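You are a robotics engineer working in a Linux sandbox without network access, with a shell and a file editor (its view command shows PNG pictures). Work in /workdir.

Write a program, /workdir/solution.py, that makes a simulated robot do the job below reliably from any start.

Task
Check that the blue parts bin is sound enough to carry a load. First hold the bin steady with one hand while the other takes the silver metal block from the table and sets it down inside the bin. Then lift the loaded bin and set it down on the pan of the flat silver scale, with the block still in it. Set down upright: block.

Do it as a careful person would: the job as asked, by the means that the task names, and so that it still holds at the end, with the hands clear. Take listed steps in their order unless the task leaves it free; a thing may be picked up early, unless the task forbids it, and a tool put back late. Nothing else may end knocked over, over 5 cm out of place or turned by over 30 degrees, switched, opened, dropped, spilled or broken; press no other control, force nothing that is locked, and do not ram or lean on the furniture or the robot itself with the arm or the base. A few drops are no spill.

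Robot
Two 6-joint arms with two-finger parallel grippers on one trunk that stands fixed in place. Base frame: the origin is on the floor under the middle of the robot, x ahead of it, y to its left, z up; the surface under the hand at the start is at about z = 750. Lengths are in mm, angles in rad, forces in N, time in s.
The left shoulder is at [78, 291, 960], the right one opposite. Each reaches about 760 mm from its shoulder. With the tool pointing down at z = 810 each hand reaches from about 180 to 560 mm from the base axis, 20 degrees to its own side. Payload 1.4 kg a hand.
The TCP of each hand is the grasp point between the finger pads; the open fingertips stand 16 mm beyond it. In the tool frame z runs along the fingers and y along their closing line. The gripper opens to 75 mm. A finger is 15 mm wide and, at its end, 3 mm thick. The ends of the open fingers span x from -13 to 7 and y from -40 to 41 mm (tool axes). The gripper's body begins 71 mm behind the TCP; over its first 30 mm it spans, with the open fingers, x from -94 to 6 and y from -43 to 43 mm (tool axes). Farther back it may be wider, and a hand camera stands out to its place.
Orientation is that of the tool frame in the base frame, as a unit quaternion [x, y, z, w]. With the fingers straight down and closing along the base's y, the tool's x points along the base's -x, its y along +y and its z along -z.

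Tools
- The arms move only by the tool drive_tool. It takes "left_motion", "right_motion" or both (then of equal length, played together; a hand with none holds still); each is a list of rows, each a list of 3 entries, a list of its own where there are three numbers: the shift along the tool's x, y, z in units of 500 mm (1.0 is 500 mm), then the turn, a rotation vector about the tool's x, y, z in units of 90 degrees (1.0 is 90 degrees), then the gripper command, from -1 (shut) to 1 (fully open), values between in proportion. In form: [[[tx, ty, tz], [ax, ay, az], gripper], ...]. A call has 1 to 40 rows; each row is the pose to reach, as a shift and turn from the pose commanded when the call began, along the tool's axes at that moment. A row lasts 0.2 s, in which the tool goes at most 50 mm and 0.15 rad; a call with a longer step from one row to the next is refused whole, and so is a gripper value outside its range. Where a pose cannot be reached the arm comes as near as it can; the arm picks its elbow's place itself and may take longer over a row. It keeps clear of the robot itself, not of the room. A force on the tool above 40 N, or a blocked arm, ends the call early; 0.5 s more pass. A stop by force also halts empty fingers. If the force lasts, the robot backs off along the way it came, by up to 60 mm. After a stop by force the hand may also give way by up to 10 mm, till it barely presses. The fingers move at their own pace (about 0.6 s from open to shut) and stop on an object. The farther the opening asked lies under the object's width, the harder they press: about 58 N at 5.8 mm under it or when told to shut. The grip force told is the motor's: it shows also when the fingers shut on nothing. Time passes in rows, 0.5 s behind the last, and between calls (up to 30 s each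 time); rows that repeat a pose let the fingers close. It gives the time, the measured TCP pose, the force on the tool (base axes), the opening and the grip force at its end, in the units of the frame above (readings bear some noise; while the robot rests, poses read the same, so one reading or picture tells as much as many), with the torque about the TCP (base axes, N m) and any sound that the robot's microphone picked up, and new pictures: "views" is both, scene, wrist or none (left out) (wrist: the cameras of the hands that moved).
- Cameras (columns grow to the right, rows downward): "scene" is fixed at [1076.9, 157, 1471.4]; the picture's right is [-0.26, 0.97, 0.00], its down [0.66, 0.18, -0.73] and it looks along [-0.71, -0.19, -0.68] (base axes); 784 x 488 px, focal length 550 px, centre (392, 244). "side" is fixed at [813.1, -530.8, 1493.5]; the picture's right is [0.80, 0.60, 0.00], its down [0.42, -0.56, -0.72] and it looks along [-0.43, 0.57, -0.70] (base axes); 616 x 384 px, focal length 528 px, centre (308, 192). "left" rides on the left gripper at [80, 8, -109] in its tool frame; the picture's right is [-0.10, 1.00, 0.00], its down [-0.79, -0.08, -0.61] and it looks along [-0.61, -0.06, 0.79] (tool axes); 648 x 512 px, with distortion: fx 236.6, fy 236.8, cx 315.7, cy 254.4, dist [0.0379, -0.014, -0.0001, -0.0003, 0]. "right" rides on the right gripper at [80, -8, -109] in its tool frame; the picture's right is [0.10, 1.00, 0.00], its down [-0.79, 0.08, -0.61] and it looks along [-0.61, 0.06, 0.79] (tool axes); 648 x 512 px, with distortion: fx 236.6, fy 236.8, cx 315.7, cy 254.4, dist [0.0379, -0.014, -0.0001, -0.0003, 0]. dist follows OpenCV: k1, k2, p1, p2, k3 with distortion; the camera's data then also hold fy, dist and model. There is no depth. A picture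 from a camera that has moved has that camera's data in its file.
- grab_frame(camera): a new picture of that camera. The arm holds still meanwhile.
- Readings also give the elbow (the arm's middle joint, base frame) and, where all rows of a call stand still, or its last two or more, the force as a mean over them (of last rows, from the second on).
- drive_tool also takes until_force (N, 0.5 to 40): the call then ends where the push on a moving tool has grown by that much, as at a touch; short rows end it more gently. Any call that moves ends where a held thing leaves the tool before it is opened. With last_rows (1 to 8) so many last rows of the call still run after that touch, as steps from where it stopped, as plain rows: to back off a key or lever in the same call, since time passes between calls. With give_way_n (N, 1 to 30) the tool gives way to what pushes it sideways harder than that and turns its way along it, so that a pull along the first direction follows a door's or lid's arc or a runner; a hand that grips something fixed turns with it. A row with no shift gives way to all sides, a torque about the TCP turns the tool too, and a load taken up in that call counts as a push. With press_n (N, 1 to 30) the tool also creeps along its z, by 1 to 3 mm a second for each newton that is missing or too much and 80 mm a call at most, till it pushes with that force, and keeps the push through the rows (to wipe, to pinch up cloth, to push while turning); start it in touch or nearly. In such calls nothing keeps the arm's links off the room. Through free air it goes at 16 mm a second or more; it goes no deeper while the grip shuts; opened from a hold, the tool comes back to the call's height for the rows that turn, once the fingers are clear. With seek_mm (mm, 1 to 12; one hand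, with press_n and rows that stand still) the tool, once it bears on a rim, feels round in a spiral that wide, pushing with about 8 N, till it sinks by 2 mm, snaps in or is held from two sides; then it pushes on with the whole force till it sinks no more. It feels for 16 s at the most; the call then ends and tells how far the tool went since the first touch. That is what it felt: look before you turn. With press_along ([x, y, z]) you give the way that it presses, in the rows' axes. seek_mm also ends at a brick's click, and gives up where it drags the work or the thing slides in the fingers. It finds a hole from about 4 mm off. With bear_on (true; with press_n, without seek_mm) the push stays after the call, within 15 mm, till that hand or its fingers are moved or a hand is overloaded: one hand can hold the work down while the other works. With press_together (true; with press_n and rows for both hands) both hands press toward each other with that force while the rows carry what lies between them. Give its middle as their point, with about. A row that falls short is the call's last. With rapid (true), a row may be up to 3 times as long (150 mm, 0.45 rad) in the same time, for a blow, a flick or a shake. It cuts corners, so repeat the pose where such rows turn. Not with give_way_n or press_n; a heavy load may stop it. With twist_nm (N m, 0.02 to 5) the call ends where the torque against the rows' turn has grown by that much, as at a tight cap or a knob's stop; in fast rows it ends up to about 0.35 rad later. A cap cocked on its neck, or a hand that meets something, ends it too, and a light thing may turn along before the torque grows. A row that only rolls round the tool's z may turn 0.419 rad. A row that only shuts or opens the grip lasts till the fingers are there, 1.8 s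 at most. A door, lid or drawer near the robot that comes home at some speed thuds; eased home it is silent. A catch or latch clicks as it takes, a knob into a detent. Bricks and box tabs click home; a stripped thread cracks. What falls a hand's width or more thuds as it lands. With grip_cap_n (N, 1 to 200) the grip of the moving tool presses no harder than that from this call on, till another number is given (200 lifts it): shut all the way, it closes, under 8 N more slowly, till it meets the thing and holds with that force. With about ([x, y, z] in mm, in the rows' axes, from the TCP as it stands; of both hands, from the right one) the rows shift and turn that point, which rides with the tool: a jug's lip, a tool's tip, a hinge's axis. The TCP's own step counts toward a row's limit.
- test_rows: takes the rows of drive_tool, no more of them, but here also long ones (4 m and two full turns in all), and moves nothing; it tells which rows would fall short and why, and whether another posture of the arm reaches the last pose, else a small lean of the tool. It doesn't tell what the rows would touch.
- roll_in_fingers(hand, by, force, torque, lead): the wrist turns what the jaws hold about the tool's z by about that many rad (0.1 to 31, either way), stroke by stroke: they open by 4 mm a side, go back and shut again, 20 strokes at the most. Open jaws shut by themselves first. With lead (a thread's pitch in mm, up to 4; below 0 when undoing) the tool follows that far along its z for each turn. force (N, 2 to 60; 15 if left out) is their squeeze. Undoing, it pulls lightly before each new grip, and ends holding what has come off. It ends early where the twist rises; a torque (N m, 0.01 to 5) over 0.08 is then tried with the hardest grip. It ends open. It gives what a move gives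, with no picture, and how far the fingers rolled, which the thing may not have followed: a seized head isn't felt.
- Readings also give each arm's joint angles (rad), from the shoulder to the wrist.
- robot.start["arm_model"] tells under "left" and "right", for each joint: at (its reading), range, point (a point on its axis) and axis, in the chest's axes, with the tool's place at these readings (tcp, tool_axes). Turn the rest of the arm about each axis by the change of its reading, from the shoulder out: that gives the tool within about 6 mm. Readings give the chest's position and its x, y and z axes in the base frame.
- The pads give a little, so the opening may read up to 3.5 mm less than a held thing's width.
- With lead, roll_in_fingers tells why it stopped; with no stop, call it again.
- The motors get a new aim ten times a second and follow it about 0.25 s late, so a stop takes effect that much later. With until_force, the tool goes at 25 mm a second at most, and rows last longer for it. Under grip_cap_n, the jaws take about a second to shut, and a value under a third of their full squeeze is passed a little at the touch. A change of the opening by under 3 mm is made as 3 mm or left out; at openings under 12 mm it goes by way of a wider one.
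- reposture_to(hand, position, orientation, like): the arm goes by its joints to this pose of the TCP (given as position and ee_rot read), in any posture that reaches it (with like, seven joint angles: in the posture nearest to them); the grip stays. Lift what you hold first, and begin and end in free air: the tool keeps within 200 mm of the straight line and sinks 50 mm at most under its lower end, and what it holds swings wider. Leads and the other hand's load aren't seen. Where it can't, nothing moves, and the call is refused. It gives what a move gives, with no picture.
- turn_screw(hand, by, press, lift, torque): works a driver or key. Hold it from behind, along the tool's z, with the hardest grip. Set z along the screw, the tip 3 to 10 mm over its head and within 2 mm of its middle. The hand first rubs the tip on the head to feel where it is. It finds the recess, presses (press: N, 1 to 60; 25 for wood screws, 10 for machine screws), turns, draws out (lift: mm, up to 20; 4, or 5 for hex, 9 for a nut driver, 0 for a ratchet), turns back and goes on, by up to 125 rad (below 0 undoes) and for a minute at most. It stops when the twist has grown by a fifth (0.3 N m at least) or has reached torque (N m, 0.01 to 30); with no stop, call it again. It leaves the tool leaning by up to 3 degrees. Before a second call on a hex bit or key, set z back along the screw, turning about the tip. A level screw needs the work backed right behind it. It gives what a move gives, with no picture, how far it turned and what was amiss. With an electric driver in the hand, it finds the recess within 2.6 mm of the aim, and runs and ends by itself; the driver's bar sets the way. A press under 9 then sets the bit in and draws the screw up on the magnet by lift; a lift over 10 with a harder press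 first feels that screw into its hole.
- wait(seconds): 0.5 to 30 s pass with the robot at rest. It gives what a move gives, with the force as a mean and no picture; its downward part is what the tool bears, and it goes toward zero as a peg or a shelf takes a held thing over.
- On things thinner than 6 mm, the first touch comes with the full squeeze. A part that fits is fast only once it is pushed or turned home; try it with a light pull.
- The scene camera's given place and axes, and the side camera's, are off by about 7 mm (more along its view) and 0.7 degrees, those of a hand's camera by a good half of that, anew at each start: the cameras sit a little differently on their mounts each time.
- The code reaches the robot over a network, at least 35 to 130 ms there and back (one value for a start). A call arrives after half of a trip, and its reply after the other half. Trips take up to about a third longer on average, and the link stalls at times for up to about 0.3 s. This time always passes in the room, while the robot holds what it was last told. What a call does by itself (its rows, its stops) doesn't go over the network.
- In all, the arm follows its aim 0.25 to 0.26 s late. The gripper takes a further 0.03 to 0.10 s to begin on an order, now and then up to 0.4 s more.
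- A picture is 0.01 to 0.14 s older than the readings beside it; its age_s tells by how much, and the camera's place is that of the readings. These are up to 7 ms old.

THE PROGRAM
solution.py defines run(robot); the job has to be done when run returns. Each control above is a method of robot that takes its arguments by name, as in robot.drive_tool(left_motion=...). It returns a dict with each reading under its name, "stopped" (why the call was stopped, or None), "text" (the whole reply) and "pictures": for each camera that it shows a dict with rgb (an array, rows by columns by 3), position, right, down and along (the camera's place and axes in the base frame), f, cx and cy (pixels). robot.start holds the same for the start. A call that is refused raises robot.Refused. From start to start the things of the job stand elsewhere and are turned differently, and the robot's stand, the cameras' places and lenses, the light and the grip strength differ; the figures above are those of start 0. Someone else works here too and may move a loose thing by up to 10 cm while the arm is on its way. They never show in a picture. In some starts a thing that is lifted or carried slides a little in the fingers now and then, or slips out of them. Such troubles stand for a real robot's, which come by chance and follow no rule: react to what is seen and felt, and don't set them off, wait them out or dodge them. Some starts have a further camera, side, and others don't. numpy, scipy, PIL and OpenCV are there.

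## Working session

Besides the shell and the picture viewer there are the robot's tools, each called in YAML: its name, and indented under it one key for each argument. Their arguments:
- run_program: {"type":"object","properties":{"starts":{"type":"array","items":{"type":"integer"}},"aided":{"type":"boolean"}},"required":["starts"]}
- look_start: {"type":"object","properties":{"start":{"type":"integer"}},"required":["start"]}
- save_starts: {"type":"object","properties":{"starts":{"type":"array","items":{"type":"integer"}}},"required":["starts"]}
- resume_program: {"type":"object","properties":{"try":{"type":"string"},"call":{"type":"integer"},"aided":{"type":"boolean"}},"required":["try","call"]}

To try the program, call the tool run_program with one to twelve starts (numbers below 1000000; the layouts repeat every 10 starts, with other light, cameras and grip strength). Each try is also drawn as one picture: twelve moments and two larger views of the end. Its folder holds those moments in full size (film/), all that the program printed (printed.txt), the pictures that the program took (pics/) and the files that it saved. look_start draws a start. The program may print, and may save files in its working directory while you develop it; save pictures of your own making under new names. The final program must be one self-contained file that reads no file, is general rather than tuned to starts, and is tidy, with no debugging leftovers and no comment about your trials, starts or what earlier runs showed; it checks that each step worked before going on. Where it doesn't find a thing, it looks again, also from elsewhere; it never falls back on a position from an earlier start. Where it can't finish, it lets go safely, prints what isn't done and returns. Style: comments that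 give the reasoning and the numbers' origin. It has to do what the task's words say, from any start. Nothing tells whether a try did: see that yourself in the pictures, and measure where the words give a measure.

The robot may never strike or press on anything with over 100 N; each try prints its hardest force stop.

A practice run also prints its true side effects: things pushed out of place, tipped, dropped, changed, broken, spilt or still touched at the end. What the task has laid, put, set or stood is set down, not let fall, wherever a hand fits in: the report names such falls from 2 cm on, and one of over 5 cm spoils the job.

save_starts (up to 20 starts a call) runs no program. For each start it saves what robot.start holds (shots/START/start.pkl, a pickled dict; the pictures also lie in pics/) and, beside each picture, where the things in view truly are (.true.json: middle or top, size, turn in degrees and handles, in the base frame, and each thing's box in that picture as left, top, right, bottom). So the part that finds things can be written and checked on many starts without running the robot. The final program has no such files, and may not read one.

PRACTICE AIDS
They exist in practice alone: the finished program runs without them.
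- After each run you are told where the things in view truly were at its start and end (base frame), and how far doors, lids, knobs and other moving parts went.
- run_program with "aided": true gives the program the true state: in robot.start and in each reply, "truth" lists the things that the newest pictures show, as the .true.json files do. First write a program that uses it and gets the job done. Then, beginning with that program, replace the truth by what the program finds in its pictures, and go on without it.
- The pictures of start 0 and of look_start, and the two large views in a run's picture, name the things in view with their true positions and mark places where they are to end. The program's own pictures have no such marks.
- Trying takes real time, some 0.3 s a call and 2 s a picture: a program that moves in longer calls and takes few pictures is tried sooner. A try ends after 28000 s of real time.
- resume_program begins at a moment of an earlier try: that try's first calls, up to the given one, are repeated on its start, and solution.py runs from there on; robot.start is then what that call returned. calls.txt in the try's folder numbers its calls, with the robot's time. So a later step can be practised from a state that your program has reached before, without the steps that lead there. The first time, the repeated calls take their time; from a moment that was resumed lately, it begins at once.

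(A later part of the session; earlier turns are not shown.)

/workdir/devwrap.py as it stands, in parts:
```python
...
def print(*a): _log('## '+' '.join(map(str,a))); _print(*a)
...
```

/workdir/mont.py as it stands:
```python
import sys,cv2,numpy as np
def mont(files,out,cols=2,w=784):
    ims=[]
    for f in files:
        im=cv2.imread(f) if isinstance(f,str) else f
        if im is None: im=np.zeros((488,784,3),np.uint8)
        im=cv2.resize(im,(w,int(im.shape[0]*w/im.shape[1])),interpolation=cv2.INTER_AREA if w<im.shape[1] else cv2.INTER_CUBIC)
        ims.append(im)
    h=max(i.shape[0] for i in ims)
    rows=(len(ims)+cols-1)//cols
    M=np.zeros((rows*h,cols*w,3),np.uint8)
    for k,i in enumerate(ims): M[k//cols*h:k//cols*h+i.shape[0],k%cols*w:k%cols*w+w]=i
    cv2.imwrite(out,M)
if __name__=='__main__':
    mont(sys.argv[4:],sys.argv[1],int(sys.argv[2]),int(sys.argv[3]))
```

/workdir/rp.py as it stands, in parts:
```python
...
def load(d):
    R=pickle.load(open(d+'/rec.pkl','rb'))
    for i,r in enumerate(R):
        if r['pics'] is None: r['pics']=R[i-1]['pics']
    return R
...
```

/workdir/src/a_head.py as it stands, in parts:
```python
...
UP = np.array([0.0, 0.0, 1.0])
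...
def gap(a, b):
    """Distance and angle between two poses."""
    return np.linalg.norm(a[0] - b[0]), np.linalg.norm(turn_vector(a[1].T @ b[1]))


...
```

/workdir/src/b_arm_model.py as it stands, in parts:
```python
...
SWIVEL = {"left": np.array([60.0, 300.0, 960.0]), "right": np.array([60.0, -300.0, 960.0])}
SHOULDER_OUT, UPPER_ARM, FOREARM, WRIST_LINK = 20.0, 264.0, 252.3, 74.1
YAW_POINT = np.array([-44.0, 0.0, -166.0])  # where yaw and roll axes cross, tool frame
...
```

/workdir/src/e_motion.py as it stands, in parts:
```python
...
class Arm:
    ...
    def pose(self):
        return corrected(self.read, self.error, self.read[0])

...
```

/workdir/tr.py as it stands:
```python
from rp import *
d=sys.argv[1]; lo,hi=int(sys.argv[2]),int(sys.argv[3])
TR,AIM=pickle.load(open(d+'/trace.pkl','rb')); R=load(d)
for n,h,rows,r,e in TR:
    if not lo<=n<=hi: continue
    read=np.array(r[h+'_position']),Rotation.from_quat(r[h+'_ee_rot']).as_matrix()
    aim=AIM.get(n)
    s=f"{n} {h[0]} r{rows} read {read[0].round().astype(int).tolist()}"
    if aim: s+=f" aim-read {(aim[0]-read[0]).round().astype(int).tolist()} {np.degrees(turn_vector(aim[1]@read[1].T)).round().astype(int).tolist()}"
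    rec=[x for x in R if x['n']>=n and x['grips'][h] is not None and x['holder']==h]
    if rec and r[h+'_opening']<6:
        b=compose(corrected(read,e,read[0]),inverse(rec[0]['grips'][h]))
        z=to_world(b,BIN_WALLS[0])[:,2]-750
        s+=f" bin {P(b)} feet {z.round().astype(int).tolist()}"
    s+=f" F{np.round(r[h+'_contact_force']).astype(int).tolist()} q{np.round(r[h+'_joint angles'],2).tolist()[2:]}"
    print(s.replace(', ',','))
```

View /workdir/runs/010_start15/film.png

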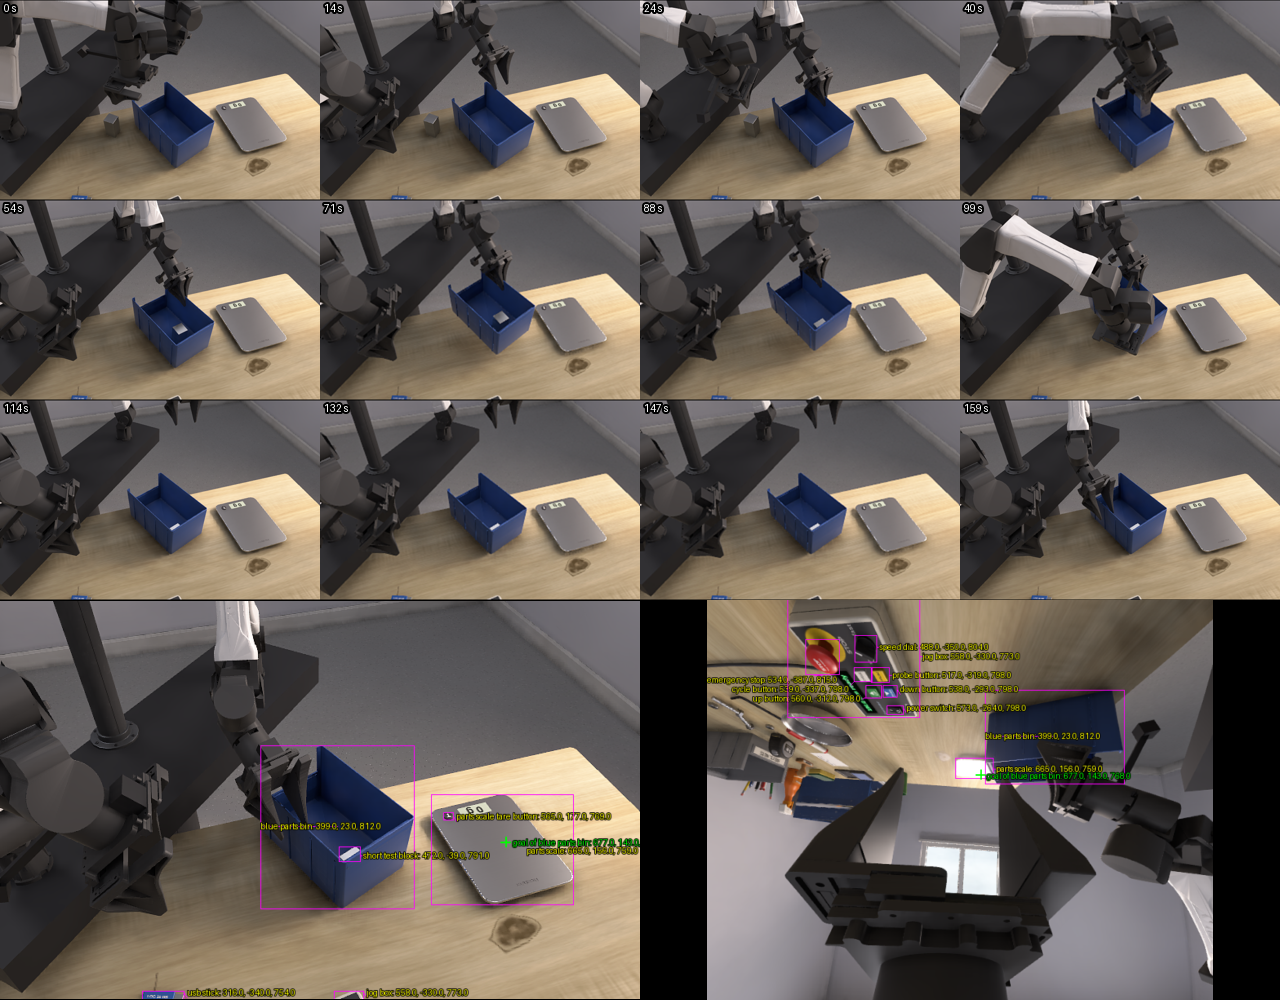

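```bash
cd /workdir; python3 tr.py runs/010_start15 34 38 | cut -c1-190; cat > t21.py <<'E'
from rp import *
# joint-space lead: aim's joints minus the read pose's joints, by my own IK
def joints(hand,pose):
    places,axes=pose[0][None],pose[1][None]
    crossing = places + axes @ YAW_POINT; out = (crossing - SWIVEL[hand]) * [1, 1, 0]; out /= np.linalg.norm(out, axis=1, keepdims=True)
    along = axes[:, :, 2]; pitch = np.arctan2((along * out).sum(1), along[:, 2]) % (2 * np.pi)
    wy = np.arcsin(np.clip((along * np.cross(UP, out)).sum(1), -1, 1)); d=lambda a:np.sin(a)[:, None] * out + np.cos(a)[:, None] * UP
    sh = SWIVEL[hand] + SHOULDER_OUT * out; w = crossing - WRIST_LINK * d(pitch); ah, ab = ((w - sh) * out).sum(1), (w - sh)[:, 2]; span = np.hypot(ah, ab)
    bend = np.arccos(np.clip((span**2 - UPPER_ARM**2 - FOREARM**2) / (2 * UPPER_ARM * FOREARM), -1, 1))
    raised = np.arctan2(ah, ab) - np.arctan2(FOREARM * np.sin(bend), UPPER_ARM + FOREARM * np.cos(bend))
    front, facing = d(pitch - np.pi / 2), -axes[:, :, 0]; roll = np.arctan2((np.cross(front, facing) * along).sum(1), (front * facing).sum(1))
    return np.r_[np.arctan2(out[0,1],out[0,0]),raised,bend,pitch-raised-bend,wy,roll]
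if __name__=='__main__':
  for d in sorted(glob.glob('runs/010_*'))+['runs/008_start16']:
    TR,AIM=pickle.load(open(d+'/trace.pkl','rb')); L=[]
    for n,h,rows,r,e in TR:
        if n in AIM and 1<r[h+'_opening']<6:
            read=np.array(r[h+'_position']),Rotation.from_quat(r[h+'_ee_rot']).as_matrix()
            L.append(np.r_[n,joints(h,AIM[n])-joints(h,read),gap(AIM[n],read)])
            if d.endswith('15') and n>38: L.pop()
    L=np.array(L)
    if d.endswith('15'): print(np.c_[L[:,0],np.degrees(L[:,1:7]),L[:,7],np.degrees(L[:,8])][-5:])
    print(d[-11:],'max joint lead deg',np.degrees(np.abs(L[:,1:7]).max(0)),'mm',L[:,7].max().round(),'deg',np.degrees(L[:,8].max()).round(1))
E
python3 t21.py
```

```text
34 l r3 read [440,54,866] aim-read [3,1,11] [0,-1,1] bin (432 -10 752 y-121 t1) feet [3,4,0,0] F[0,-1,-5] q[0.0,2.35,-0.56,1.75,0.1]
35 l r5 read [433,61,876] aim-read [10,-7,26] [-2,-4,1] bin (424 0 759 y-120 t3) feet [16,14,1,3] F[1,-1,-7] q[0.0,2.34,-0.45,1.78,0.1]
36 l r6 read [430,61,884] aim-read [18,-17,44] [-6,-7,1] bin (420 4 765 y-119 t5) feet [27,22,3,9] F[1,1,-8] q[0.0,2.31,-0.36,1.82,0.1]
37 l r6 read [434,57,900] aim-read [22,-24,61] [-10,-9,0] bin (428 -2 781 y-118 t4) feet [41,36,22,27] F[3,-3,-9] q[0.0,2.28,-0.32,1.85,0.12]
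38 l r5 read [423,64,885] aim-read [37,-38,92] [-15,-14,0] bin (411 10 764 y-118 t8) feet [33,25,-4,4] F[1,0,-2] q[0.0,2.28,-0.26,1.85,0.12]
010_start13 max joint lead deg [0.3 1.9 1.3 1.9 3.6 1.4] mm 23.0 deg 5.7
[[ 34.   -0.1  -1.4  -0.6   1.1   1.1   0.5  11.7   1.4]
 [ 35.   -0.4  -1.9  -1.3  -0.9   1.1  -0.1  28.3   4.2]
 [ 36.   -0.3  -2.3  -1.7  -5.    0.4  -1.2  50.9   9.3]
 [ 37.   -0.2  -2.8  -2.1  -7.6  -0.5  -2.   69.3  13.2]
 [ 38.   -0.1  -3.6  -3.  -13.5  -1.5  -2.9 106.6  21.1]]
010_start15 max joint lead deg [ 0.4  3.6  3.  13.5  1.5  2.9] mm 107.0 deg 21.1
010_start16 max joint lead deg [ 1.1  4.   2.5 11.7  6.8  1.7] mm 83.0 deg 16.0
010_start21 max joint lead deg [0.4 3.9 3.4 7.9 5.9 2.8] mm 77.0 deg 13.6
010_start24 max joint lead deg [0.3 4.1 3.2 7.9 4.3 2.8] mm 79.0 deg 14.1
010_start29 max joint lead deg [0.3 3.8 3.6 8.3 3.9 2.7] mm 81.0 deg 14.2
010_start30 max joint lead deg [0.3 4.1 4.9 8.3 3.8 2.9] mm 80.0 deg 14.6
010_start32 max joint lead deg [ 0.5  5.4  4.4 12.1  3.7  4.3] mm 119.0 deg 18.3
010_start38 max joint lead deg [0.3 3.3 3.3 8.9 3.  3. ] mm 76.0 deg 15.3
/010_start7 max joint lead deg [0.3 3.7 2.7 8.9 4.9 2.6] mm 81.0 deg 15.1
008_start16 max joint lead deg [0.3 4.  3.4 8.5 5.  3.3] mm 82.0 deg 14.3
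```

```bash
cd /workdir && cat build.sh && wc -l src/*.py && cat src/e_motion.py
```

```text
cd /workdir; cat src/a_head.py src/b_arm_model.py src/c_plan.py src/d_vision.py src/e_motion.py src/f_job.py "$@" > solution.py; python3 -m py_compile solution.py
  139 src/a_head.py
  151 src/b_arm_model.py
  264 src/c_plan.py
  466 src/d_vision.py
  140 src/e_motion.py
  490 src/f_job.py
 1650 total


# ---------------------------------------------------------------- arms and cameras

ROW_TIME, MAX_ROWS = 0.2, 40  # from the description of drive_tool, as are the units below
SHIFT_UNIT, TURN_UNIT = 500.0, np.pi / 2
FREE, CAREFUL, GENTLE = 200.0, 110.0, 55.0  # top speeds in mm/s
RADIAN = 330.0                              # a turn of 1 rad counts as this many mm
# How far off a camera may be, from the robot's description; each match of it with the others narrows that.
HAND_LEEWAY, FIXED_LEEWAY, LEAST_LEEWAY = spread(9, 3 * DEG), spread(6, 0.6 * DEG), spread(1.5, 0.15 * DEG)


def way_length(a, b):
    distance, angle = gap(a, b)
    return max(distance, RADIAN * angle)


class Link:
    """The robot, with its latest readings and the pictures taken since."""

    def __init__(self, robot):
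        self.robot = robot
        self.reply = robot.start
        self.pictures = dict(robot.start["pictures"])

    def drive(self, hand, rows):
        try:
            self.reply = self.robot.drive_tool(**{hand + "_motion": rows}, views="none")
        except self.robot.Refused as refusal:
            raise Trouble(f"the {hand} arm refused a move: {refusal}")
        self.pictures = {}

    def picture(self, camera):
        if camera not in self.pictures:
            self.pictures[camera] = self.robot.grab_frame(camera=camera)["pictures"][camera]
        return self.pictures[camera]


class Arm:
    """One arm. Three poses matter: the commanded one (aim), the one read, and the true one.

    The joints are soft, so a load pulls the read pose centimetres off the aim. The true
    pose is a few degrees and mm off the read one; the hand's camera tells by how much.
    """

    def __init__(self, link, hand):
        self.link, self.hand = link, hand
        self.aim = self.read
        self.error, self.leeway = np.zeros(6), HAND_LEEWAY
        self.asked_opening = FULL_OPENING
        self.grip = None     # the tool's pose in the frame of what it grips
        self.origin = None   # where that thing stood, as long as it is off the ground

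    @property
    def read(self):
        reply = self.link.reply
        return np.array(reply[self.hand + "_position"]), Rotation.from_quat(reply[self.hand + "_ee_rot"]).as_matrix()

    @property
    def pose(self):
        return corrected(self.read, self.error, self.read[0])

    @property
    def held_pose(self):
        return compose(self.pose, inverse(self.grip))

    @property
    def opening(self):
        return self.link.reply[self.hand + "_opening"]

    @property
    def has_lost_it(self):
        return self.grip is not None and self.opening < 1  # empty fingers read 0, on the bin's wall about 3

    def balls(self):
        return balls_at(self.hand, self.pose, self.opening)

    def drive(self, aim, speed, rest=1):
        """Take the aim along a straight line, easing in and out, and rest there for some rows."""
        length = way_length(self.aim, aim)
        self.leeway = np.minimum(self.leeway + HAND_LEEWAY * length / 400, HAND_LEEWAY)  # the error changes with posture
        count = int(np.pi / 2 * length / (speed * ROW_TIME)) + 1
        shares = np.r_[(1 - np.cos(np.pi * np.arange(1, count + 1) / count)) / 2, np.ones(rest)]
        way, fingers = list(zip(*between(self.aim, aim, shares))), 2 * self.asked_opening / FULL_OPENING - 1
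        for first in range(0, len(way), MAX_ROWS):
            part = way[first:first + MAX_ROWS]
            steps = [compose(inverse(self.aim), pose) for pose in part]
            self.link.drive(self.hand, [[(shift / SHIFT_UNIT).tolist(), (turn_vector(axes) / TURN_UNIT).tolist(), fingers]
                                        for shift, axes in steps])
            stopped = self.link.reply["stopped"]
            self.aim = self.read if stopped else part[-1]  # a stop puts the aim back to where the tool got
            if self.has_lost_it:
                raise Trouble(f"it slipped out of the {self.hand} hand")
            if stopped:
                raise Trouble(f"the {self.hand} arm stopped: {stopped}")

    def move(self, goal, speed, lead=False):
        """Go to a true pose; with lead, the aim stays as far ahead of the tool as it is now."""
        aim = goal[0] - self.error[:3], turn(-self.error[3:]) @ goal[1]
        if lead:
            aim = aim[0] + self.aim[0] - self.read[0], self.aim[1] @ self.read[1].T @ aim[1]
        self.drive(aim, speed)

    def settle(self, goal, within, tries=3):
        """Lead the aim by what is still missing, till the tool is within (mm, rad) of a true pose."""
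        for _ in range(tries):
            if not differ(self.pose, goal, *within):
                return
            self.move(goal, GENTLE, lead=True)

    def set_opening(self, opening):
        self.asked_opening = opening
        self.drive(self.aim, GENTLE, rest=4)  # the fingers take up to 0.4 s to begin and 0.6 s to shut


class Cameras:
    """Makes views of the latest pictures, and keeps what is learnt about the cameras' errors."""

    def __init__(self, link, arms):
        self.link, self.arms = link, arms
        self.fixed = [camera for camera in link.pictures if camera not in arms]
        self.mounts = {camera: SimpleNamespace(error=np.zeros(6), leeway=FIXED_LEEWAY) for camera in self.fixed} | arms

    def view(self, camera):
        mount = self.mounts[camera]
        view = View(camera, self.link.picture(camera), mount.error, mount.leeway, mount.read[0] if camera in self.arms else None)
        for arm in self.arms.values():
            centres, radii = arm.balls()
            view.hide(centres, radii + (7 if arm is mount else 15))  # a hand's own place in its picture is better known
        return view

    def views(self, *arms):
        """The views of the fixed cameras and of these hands."""
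        return [self.view(camera) for camera in self.fixed + [arm.hand for arm in arms]]

    def adopt(self, sighting):
        for view in sighting.views:
            mount = self.mounts[view.camera]
            mount.error, mount.leeway = view.error, np.maximum(mount.leeway / 2, LEAST_LEEWAY)
        return sighting.pose
```

```bash
cd /workdir && cat src/f_job.py
```

```text
# ---------------------------------------------------------------- the job

ROUNDS = 30        # an untroubled job takes three
MOVED_REACH = 130  # someone may move a thing by 100 mm
FALL_REACH = 240   # and a dropped block may tumble about as far before that
LAID = np.zeros(3), turn([np.pi / 2, 0, 0])  # the block's frame within that of the lying shape
SURE = {"bin": 0.55, "scale": 0.7, "block": 0.6}  # scores beyond those of chance matches, also of several views
# Where a hand goes to look for a thing that is not found; its camera sees 250 mm around each.
SWEEP = [np.array([x, y, TABLE_Z]) for x, y in ((450, 0), (620, 150), (330, -250), (330, 250), (600, -220))]


class Job:
    """Works in rounds: look where everything is, then do the next step that this calls for."""

    def __init__(self, robot):
        self.link = Link(robot)
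        self.arms = {hand: Arm(self.link, hand) for hand in OTHER}
        self.cameras = Cameras(self.link, self.arms)
        self.bin = self.block = self.scale = None  # their poses as last known
        self.home = None       # where the bin last stood on the table
        self.holder = None     # the arm that has the bin by its wall
        self.loaded = False    # whether the block was set down in the bin and still stands there
        self.top_known = True  # whether the block's +z is surely its top; not so after a fall

    @property
    def free_arms(self):
        return [arm for arm in self.arms.values() if arm is not self.holder]

    def room(self, arm, block=False, is_bare=None):
        return Room(self.bin, self.block if block else None, self.arms[OTHER[arm.hand]].balls(), is_bare)

    # ---- what is the case

    def inside_bin(self, places):
        return box_distance(to_local(self.bin, places)[..., :2], 0, BIN_FOOT - BLOCK[0] / 2) < 0

    def block_stands_in_bin(self):
        return is_upright(self.block) and self.inside_bin(self.block[0])

    def share_over_scale(self):
        """The share of the bin's foot that is over the scale."""
        x, y = combinations(np.linspace(-1, 1, 9), np.linspace(-1, 1, 13))
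        foot = to_local(self.scale, to_world(self.bin, np.c_[x, y, 0 * x] * np.r_[BIN_FOOT, 0]))
        return (box_distance(foot[:, :2], 0, SCALE - SCALE_CORNER) < SCALE_CORNER).mean()

    def bin_on_pan(self):
        """Whether the bin's middle is well within the pan, and its foot off the tare button."""
        off = np.abs(to_local(self.scale, self.bin[0]) - PAN)
        return off[:2].max() < 50 and tare_clearance(self.scale, self.bin[0][None], self.bin[1][None])[0] > 2

    def update_bin(self, pose):
        """The bin has been moved to this pose; a block in it went along."""
        if self.inside_bin(self.block[0]):
            self.block = compose(pose, compose(inverse(self.bin), self.block))
        self.bin = pose

    def rested(self, on_scale):
        """The bin's pose, were it to stand level on the scale or on the table."""
        return standing(*self.bin[0][:2], yaw_of(self.bin), TABLE_Z + SCALE_HEIGHT * on_scale)

    # ---- looking

    def see_bin(self, arms):
        """Find the resting bin: near where it was, else anywhere. With an end hidden it looks the same both ways round."""
        views, found = self.cameras.views(*arms), NOTHING
        if self.bin is not None:
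            found = locate(BIN_SHAPE, views, self.bin, MOVED_REACH, 10, np.arange(-90, 90, 7.5))
        if found.score < 0.5:
            found = best_of([found, locate(BIN_SHAPE, views, standing(480, 0, 0), 400, 10, np.arange(0, 360, 7.5))])
        return found

    def see_scale(self, arms):
        """Find the scale. Under the bin it would seem to wander, so once known it moves only on clear signs."""
        views = [view.behind(self.bin, TABLE_Z + SCALE_HEIGHT) for view in self.cameras.views(*arms)]
        if self.scale is None:
            found = locate(SCALE_SHAPE, views, standing(560, 0, 0), 400, 10, np.arange(0, 180, 5))
            return found._replace(pose=display_first(found.views, found.pose)) if found.score else found
        fixed = views[:len(self.cameras.fixed)]
        gone = scale_uncovered(fixed, self.scale) > 0.03
        found = locate(SCALE_SHAPE, views if gone else fixed, self.scale, MOVED_REACH, 10, np.arange(-60, 61, 5))
        if gone or found.score >= SURE["scale"] and differ(found.pose, self.scale, 15, 5 * DEG):
            return found
        return Sighting(np.inf, self.scale, [])

    def see_block(self, arms, as_it_was=False):
        """Find the block: as it was and near there, or else standing or lying, in the bin or on the table."""
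        views = self.cameras.views(*arms)
        last = self.block or standing(400, -60, 0)
        reach = 400 if self.block is None else MOVED_REACH if as_it_was else FALL_REACH
        ways = [(is_lying(last), self.inside_bin(last[0]))] if as_it_was else itertools.product((False, True), repeat=2)
        long_way = last[1][:, 2 if is_lying(last) else 1]
        yaw = np.arctan2(-long_way[0], long_way[1])

        def on_table(places):
            reachable = np.min([np.linalg.norm(places - swivel, axis=1) for swivel in SWIVEL.values()], axis=0) < 700
            return reachable & (box_distance(to_local(self.bin, places)[:, :2], 0, BIN_FOOT) > 5)

        def attempt(lying, in_bin):
            shape, half, turns = (LYING_SHAPE, BLOCK[0], 18) if lying else (BLOCK_SHAPE, BLOCK[2], 9)
            ground = self.bin[0][2] + BIN_FLOOR if in_bin else TABLE_Z
            middle = self.bin[0] if in_bin and not as_it_was else last[0]
            found = locate(shape, [view.behind(self.bin, ground + 2 * half) for view in views],
                           standing(*middle[:2], yaw, ground + half), min(reach, MOVED_REACH) if in_bin else reach,
                           6, 10 * np.arange(turns), self.inside_bin if in_bin else on_table)
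            return found._replace(pose=same_way(compose(found.pose, LAID) if lying else found.pose, last)) if found.score else found

        return best_of(attempt(*way) for way in ways)

    def look_at(self, arm, target, side):
        """Bring this hand's camera to see target from that side, if there is a way."""
        room = self.room(arm, block=True)
        for _, pose in plan_view(arm.hand, target, side, room):
            if plan_route(arm.hand, arm.pose, pose, room, FULL_OPENING):
                self.travel(arm, pose)
                return True
        return False

    def seek(self, name, see):
        """Look for a thing till it is surely seen, if need be with each free hand from several places; else None."""
        last = getattr(self, name)
        targets = SWEEP if last is None else [at_height(last, TABLE_Z + BLOCK[2])[0]] + SWEEP
        found, looker = see(self.free_arms), None
        for target, arm in itertools.product(targets, self.free_arms):
            if found.score >= SURE[name]:
                break
            self.park(looker)
            looker = arm
            if self.look_at(arm, target, UP):
                found = see(self.free_arms)
        if found.score >= SURE[name]:
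            setattr(self, name, self.cameras.adopt(found))
        self.park(looker)
        return found if found.score >= SURE[name] else None

    def find_top(self, found):
        """After a fall the block's ends look alike but for its label: look at face after face till that shows."""
        unread = [k for k, face in enumerate(long_faces(self.block)) if face[1][2, 1] > -0.5]
        looks = [(k, arm) for k in unread for arm in self.free_arms]
        while True:
            for view, k in itertools.product(found.views, list(unread)):
                score = read_face(view, long_faces(found.pose)[k])
                if score is not None and abs(score) > 0.55:  # a label scores over 0.8, a bare face under 0.25
                    self.block = self.block if score > 0 else (self.block[0], self.block[1] @ END_OVER_END)
                    self.top_known = True
                    return
                if score is not None and k in unread:
                    unread.remove(k)
            looks = [look for look in looks if look[0] in unread]
            if not looks:
                # The label may be underneath: then the block is stood up the likelier way, and read again.
                self.top_known = not is_lying(self.block)
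                return
            k, arm = looks.pop(0)
            place, axes = long_faces(self.block)[k]
            if self.look_at(arm, place, (axes[:, 1] + UP) / np.linalg.norm(axes[:, 1] + UP)):
                found = self.see_block([arm], as_it_was=True)
                self.park(arm)

    def survey(self):
        """Look where the three things are. Tells whether the bin stands level."""
        for name, see in (("bin", self.see_bin), ("scale", self.see_scale)):
            if not self.seek(name, see):
                raise Trouble(f"the {name} is not to be seen")
        if self.share_over_scale() > 0.02:  # it may stand on the scale, or lean on its edge
            guesses = [self.rested(on_scale) for on_scale in (True, False)]
            self.bin = follow(BIN_SHAPE, self.cameras.views(*self.free_arms), guesses, spread(12, 5 * DEG)).pose or self.bin
            if lean_of(self.bin) > 3.5 * DEG and self.block is not None:  # 18 mm under one end tip it by 4.6 degrees
                return False
        self.bin = self.rested(self.share_over_scale() > 0.4)
        before = self.block
        found = self.seek("block", self.see_block)
        if not found:
            if before is not None:  # it may lean on the bin, or be hidden by it
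                self.make_room()
            raise Trouble("the block was not to be seen")
        if abs(self.block[1][:, 2] @ (UP if before is None else before[1][:, 2])) < 0.8:
            self.top_known = False
        if not self.top_known:
            self.find_top(found)
        self.loaded = self.loaded and self.block_stands_in_bin()
        return True

    def bare_test(self, vacated):
        """A test of points on the table: whether they are seen to be bare now, or are about to be vacated."""
        views = self.cameras.views(*self.free_arms)
        return lambda points: shows_table(views, points) | vacated(points)

    def watch_block(self, arm):
        """See how the block sits in the fingers: it may have turned about the pads, or slid down."""
        view = self.cameras.view(arm.hand)
        view.leeway = spread(0.01, 1e-4)  # only the block's place in the hand is in question
        guesses = [shifted(compose(arm.pose, compose((np.zeros(3), turn([0, angle * DEG, 0])), inverse(arm.grip))), -drop * UP)
                   for drop in (0, 10) for angle in (0, -12, 12)]
        found = follow(BLOCK_SHAPE, [view], guesses, spread(5, 5 * DEG))
        if found.score > 0.45:
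            arm.grip = compose(inverse(found.pose), arm.pose)

    def watch_bin(self):
        """See how the carried bin hangs: the hand bends under it, and the wall may turn between the pads."""
        arm = self.holder
        guesses = [compose(arm.pose, compose((np.zeros(3), turn([0, angle * DEG, 0])), inverse(arm.grip))) for angle in (0, -12, 12)]
        found = follow(BIN_SHAPE, self.cameras.views(*self.free_arms), guesses, spread(12, 5 * DEG))
        if found.score > 0.45:
            arm.grip = compose(inverse(found.pose), arm.pose)
        self.update_bin(arm.held_pose)

    # ---- small steps

    def travel(self, arm, goal):
        route = plan_route(arm.hand, arm.pose, goal, self.room(arm, block=True), arm.asked_opening)
        if route is None:
            raise Trouble(f"the {arm.hand} hand has no free way")
        for pose in route:
            arm.move(pose, FREE)

    def park(self, arm):
        if arm is not None and differ(arm.pose, PARK[arm.hand], 40, 10 * DEG):
            arm.asked_opening = FULL_OPENING
            self.travel(arm, PARK[arm.hand])

    def take(self, arm, name, grip, opening, widths, see):
        """Grip the bin or the block. The hand looks twice on its way down, and goes by what its own camera sees."""
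        middle, rises = (BIN_HEIGHT / 2 * UP, (130, WALL_RISE)) if name == "bin" else (0, (130, 55))
        thing, arm.asked_opening, seen = getattr(self, name), opening, False
        if name == "block" and self.inside_bin(thing[0]):
            rises = (190, 130)  # still over the rim
        for rise in rises:
            look = plan_look(arm.hand, compose(thing, grip), thing[0] + middle, rise, self.room(arm, block=name == "bin"), opening)
            if rise == rises[0]:
                self.travel(arm, look)
            else:
                arm.move(look, CAREFUL)
            found, before = see([arm]), thing
            if not found.score:
                raise Trouble(f"the {name} is out of sight")
            seen = seen or any(view.camera == arm.hand for view in found.views)
            thing = self.cameras.adopt(found)
            setattr(self, name, thing)
            if differ(thing, before, 30, 12 * DEG):
                raise Trouble(f"the {name} is not where it was")
            look = compose(thing, compose(inverse(before), look))
        if not seen:
            raise Trouble(f"the {arm.hand} hand does not see the {name}")
        tool = compose(thing, grip)
        if gap(arm.pose, look)[0] > 8:
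            arm.move(look, GENTLE)
        arm.move(tool, GENTLE)
        # The hand's height is the least sure: its body may come to rest on the bin's rim, or a fingertip on the table.
        # Pressing on would only drag things. A finger that has landed on top of the thing is 30 mm short.
        short = arm.pose[0][2] - tool[0][2]
        if short > 18:
            raise Trouble(f"something keeps the {arm.hand} hand from the {name}")
        arm.settle(shifted(tool, max(short - 3, 0) * UP), (4.5, 2 * DEG), tries=2)
        grip = compose(inverse(thing), arm.pose)
        arm.set_opening(0)
        if not widths[0] < arm.opening < widths[1]:
            arm.set_opening(opening)
            raise Trouble(f"the {arm.hand} hand did not get hold of the {name}")
        arm.grip = grip

    def bring(self, arm, pose, speed, within=(6, 2 * DEG)):
        """Take the held thing to a pose, making up for the arm's sag.

        Under the bin, friction holds the arm up to 20 mm high or low, by the way its joints
        turn. So the bin goes in steps of 15 mm, each of which makes up for the last.
        """
        count = int(way_length(arm.held_pose, pose) / 15) + 1 if arm is self.holder else 1
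        for step in zip(*between(arm.held_pose, pose, np.arange(1, count + 1) / count)):
            arm.move(compose(step, arm.grip), speed, lead=True)
        arm.settle(compose(pose, arm.grip), within)

    def set_down(self, arm, pose):
        """Lower the held thing from just over a pose till it rests there."""
        arm.move(compose(pose, arm.grip), GENTLE / 2, lead=True)
        # Now the lead that bore the weight is given up. The aim ends 10 mm too low, more than
        # the height can be wrong by; so soft an arm presses with a few newtons then.
        arm.move(compose(shifted(pose, -10 * UP), arm.grip), GENTLE)
        arm.origin = None
        if arm is self.holder:
            self.update_bin(pose)
        else:
            self.block = pose

    def let_go(self, arm):
        """Open the fingers if they are on something, rise till they are over the bin's rim, and park."""
        arm.grip = None
        if arm is self.holder:
            self.holder = None
        if arm.asked_opening == 0 and arm.opening > 1:
            arm.set_opening(WALL_OPENING if arm.opening < BLOCK[0] else LOOSE_OPENING)
        clear = (TABLE_Z if self.bin is None else self.bin[0][2]) + BIN_HEIGHT - WALL_DEPTH + WALL_RISE
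        if arm.pose[0][2] < clear:
            arm.move(at_height(arm.pose, clear), CAREFUL)
        self.park(arm)

    # ---- large steps

    def hold_bin(self, hand, grip):
        arm = self.arms[hand]
        self.park(self.arms[OTHER[hand]])
        self.take(arm, "bin", grip, WALL_OPENING, (1.5, 5.5), self.see_bin)
        self.holder = arm
        # Shutting may have drawn the bin to the fingers by some mm.
        self.bin = self.cameras.adopt(self.see_bin(self.free_arms)) or self.bin
        arm.grip = compose(inverse(self.bin), arm.pose)

    def hold_for_carrying(self):
        """Keep the grip on the bin if it reaches the pan, else take one that does."""
        arm = self.holder
        if arm is not None and np.isfinite(plan_goal(arm.hand, arm.grip, self.bin, self.scale)[0]):
            return
        if arm is not None:
            self.let_go(arm)
        hand, grip = plan_carry(self.bin, self.block, self.scale)
        if hand is None:
            raise Trouble("no grip carries the bin to the pan")
        self.hold_bin(hand, grip)

    def move_block(self, arm, hold, spot):
        """Take the block by this hold and set it down at spot."""
        self.take(arm, "block", hold, BLOCK_OPENING, (32, 40), lambda arms: self.see_block(arms, as_it_was=True))
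        arm.origin = self.block
        for pose in block_way(self.block, spot, self.bin):
            self.bring(arm, pose, CAREFUL)
            self.watch_block(arm)
        tool = compose(spot, arm.grip)
        if np.min(self.room(arm).check_lift(arm.hand, tool[0][None], tool[1][None], LOOSE_OPENING, 60)) < 0:
            raise Trouble("the block has slid too far in the fingers")
        if self.holder is not None and self.holder.has_lost_it:
            raise Trouble("the bin is no longer held")
        self.bring(arm, shifted(spot, 14 * UP), CAREFUL, (6, 1.5 * DEG))
        self.set_down(arm, spot)
        self.loaded = self.block_stands_in_bin()
        self.let_go(arm)

    def load_block(self):
        """The next step towards a block that stands in the bin."""
        held_before = self.holder is not None
        if not held_before:
            _, hand, grip = plan_hold(self.bin, self.block, self.scale)
            if hand is not None:
                self.hold_bin(hand, grip)
        if self.holder is not None:
            arm, = self.free_arms
            _, hold, spot = plan_loading(arm.hand, self.block, self.bin, self.holder.grip, self.room(arm))
            if hold is not None:
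                return self.move_block(arm, hold, spot)
        if self.block_stands_in_bin():  # it fell there, and no hand fits in to set it down anew
            self.loaded = True
        elif held_before and plan_hold(self.bin, self.block, self.scale)[0] < DETOUR_COST:
            self.let_go(self.holder)  # another grip on the bin will do
        elif not self.clear_block():
            self.make_room()

    def clear_block(self):
        """Take a block that is not upright, or can't be loaded from where it is, to a better place; False if no hand can."""
        for arm in self.free_arms:
            self.park(arm)
        is_bare = self.bare_test(lambda points: box_distance(to_local(self.block, points), 0, BLOCK) < 30)
        loader = "right" if self.scale[0][1] > 0 else "left"  # the hand on the scale's side will hold and carry
        plans = [(*plan_clearing(arm.hand, loader, self.block, self.bin, self.room(arm, is_bare=is_bare)), arm)
                 for arm in self.free_arms]
        _, hold, spot, arm = min(plans, key=lambda plan: plan[0])
        if hold is not None and (not is_upright(self.block) or gap(spot, self.block)[0] > 45):
            self.move_block(arm, hold, spot)
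            return True
        if self.holder is None:
            return False
        self.let_go(self.holder)
        return self.clear_block()

    def make_room(self):
        """Carry the bin to where it is less in the way of the block, or easier to load."""
        if self.inside_bin(self.block[0]):
            raise Trouble("the block is out of reach or sight in the bin")
        is_bare = self.bare_test(lambda points: box_distance(to_local(self.bin, points)[..., :2], 0, BIN_TOP) < 15)
        self.hold_for_carrying()
        goal = plan_shift(self.holder.hand, self.holder.grip, self.bin, self.block, is_bare)
        if goal is None:
            raise Trouble("the block can't be loaded, and there is no better place for the bin")
        self.carry_bin(lambda: goal)

    def pan_goal(self):
        """Where the held bin is to go; the scale is looked at again, as it may have been moved."""
        found = self.see_scale(self.free_arms)
        if found.score < SURE["scale"]:
            raise Trouble("the scale is not where it was")
        self.scale = found.pose
        cost, goal = plan_goal(self.holder.hand, self.holder.grip, self.bin, self.scale)
        if not np.isfinite(cost):
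            raise Trouble("the pan is out of reach by this grip")
        return goal

    def carry_bin(self, goal_of):
        """Lift the bin, carry it level and set it down at goal_of(), which is asked anew on the way."""
        self.hold_for_carrying()
        arm, height = self.holder, TABLE_Z + CARRY_HEIGHT
        arm.origin, here = self.bin, at_height(self.rested(False), height)
        self.bring(arm, here, GENTLE)
        for leg in range(12):
            self.watch_bin()
            goal = goal_of()
            distance, angle = gap(here, at_height(goal, height))
            if distance < 12 and angle < 8 * DEG:
                break
            if gap(self.bin, here)[1] > 4 * DEG:
                self.bring(arm, here, GENTLE, (8, 2 * DEG))
            here = plan_leg(arm.hand, arm.grip, here, at_height(goal, height), straight=leg == 0)
            self.bring(arm, here, CAREFUL)
        for rise in (CARRY_HEIGHT - SCALE_HEIGHT - 10, 14, 14):
            self.bring(arm, shifted(goal, rise * UP), GENTLE, (4, 1.2 * DEG))
            self.watch_bin()
            if not differ(self.bin, shifted(goal, 14 * UP), 8, 2.5 * DEG):
                break
        self.set_down(arm, goal)
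        self.let_go(arm)

    def step(self):
        """Do what is due next. Tells whether the job was found done."""
        level, on_table = self.survey(), self.share_over_scale() <= 0.02
        if on_table:
            self.home = self.bin
        if self.loaded and level and self.bin_on_pan() and self.holder is None:
            return True
        if self.loaded:
            self.carry_bin(self.pan_goal)
        elif not on_table and self.home is not None:  # on the scale only one hand would reach it
            self.carry_bin(lambda: self.home)
        else:
            self.load_block()
        return False

    # ---- after a trouble

    def note_slip(self, arm):
        """What slipped out is to be looked for under the hand."""
        if arm is self.holder:
            self.update_bin(arm.held_pose)
            self.update_bin(self.rested(self.share_over_scale() > 0.4))
        else:
            self.block, self.top_known, self.loaded = arm.held_pose, False, False
        arm.grip = arm.origin = None

    def put_back(self, arm):
        ends = arm.held_pose, arm.origin
        way = [at_height(pose, TABLE_Z + CARRY_HEIGHT) for pose in ends] if arm is self.holder else block_way(*ends, self.bin)
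        for pose in way + [shifted(arm.origin, 14 * UP)]:
            self.bring(arm, pose, GENTLE)
        self.set_down(arm, arm.origin)

    def regroup(self, keep_hold):
        """Put back what is still in the air and clear the hands; one that only steadies the bin may stay."""
        for _ in range(3):
            try:
                for arm in sorted(self.arms.values(), key=lambda arm: arm is self.holder):
                    if arm.has_lost_it:
                        self.note_slip(arm)
                    if arm.origin is not None:
                        self.put_back(arm)
                    elif keep_hold and arm is self.holder and arm.grip is not None:
                        continue
                    self.let_go(arm)
                    arm.error, arm.leeway = np.zeros(6), HAND_LEEWAY  # a false match may have spoilt them
                return
            except Trouble as trouble:
                print(f"While clearing the hands: {trouble}.")

    def finish(self):
        """Tells whether the job got done."""
        for _ in range(ROUNDS):
            try:
                if self.step():
                    return True
            except Trouble as trouble:
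                print(f"Trouble: {trouble}.")
                self.regroup(keep_hold=True)
        self.regroup(keep_hold=False)
        return False


def run(robot):
    job = Job(robot)
    if job.finish():
        print("Done: the bin stands on the scale's pan with the block upright in it.")
    elif job.loaded:
        print("Not done: the block stands in the bin, but the bin is not on the scale's pan.")
    else:
        print("Not done: the block does not stand in the bin, and the loaded bin is not on the scale's pan.")
```

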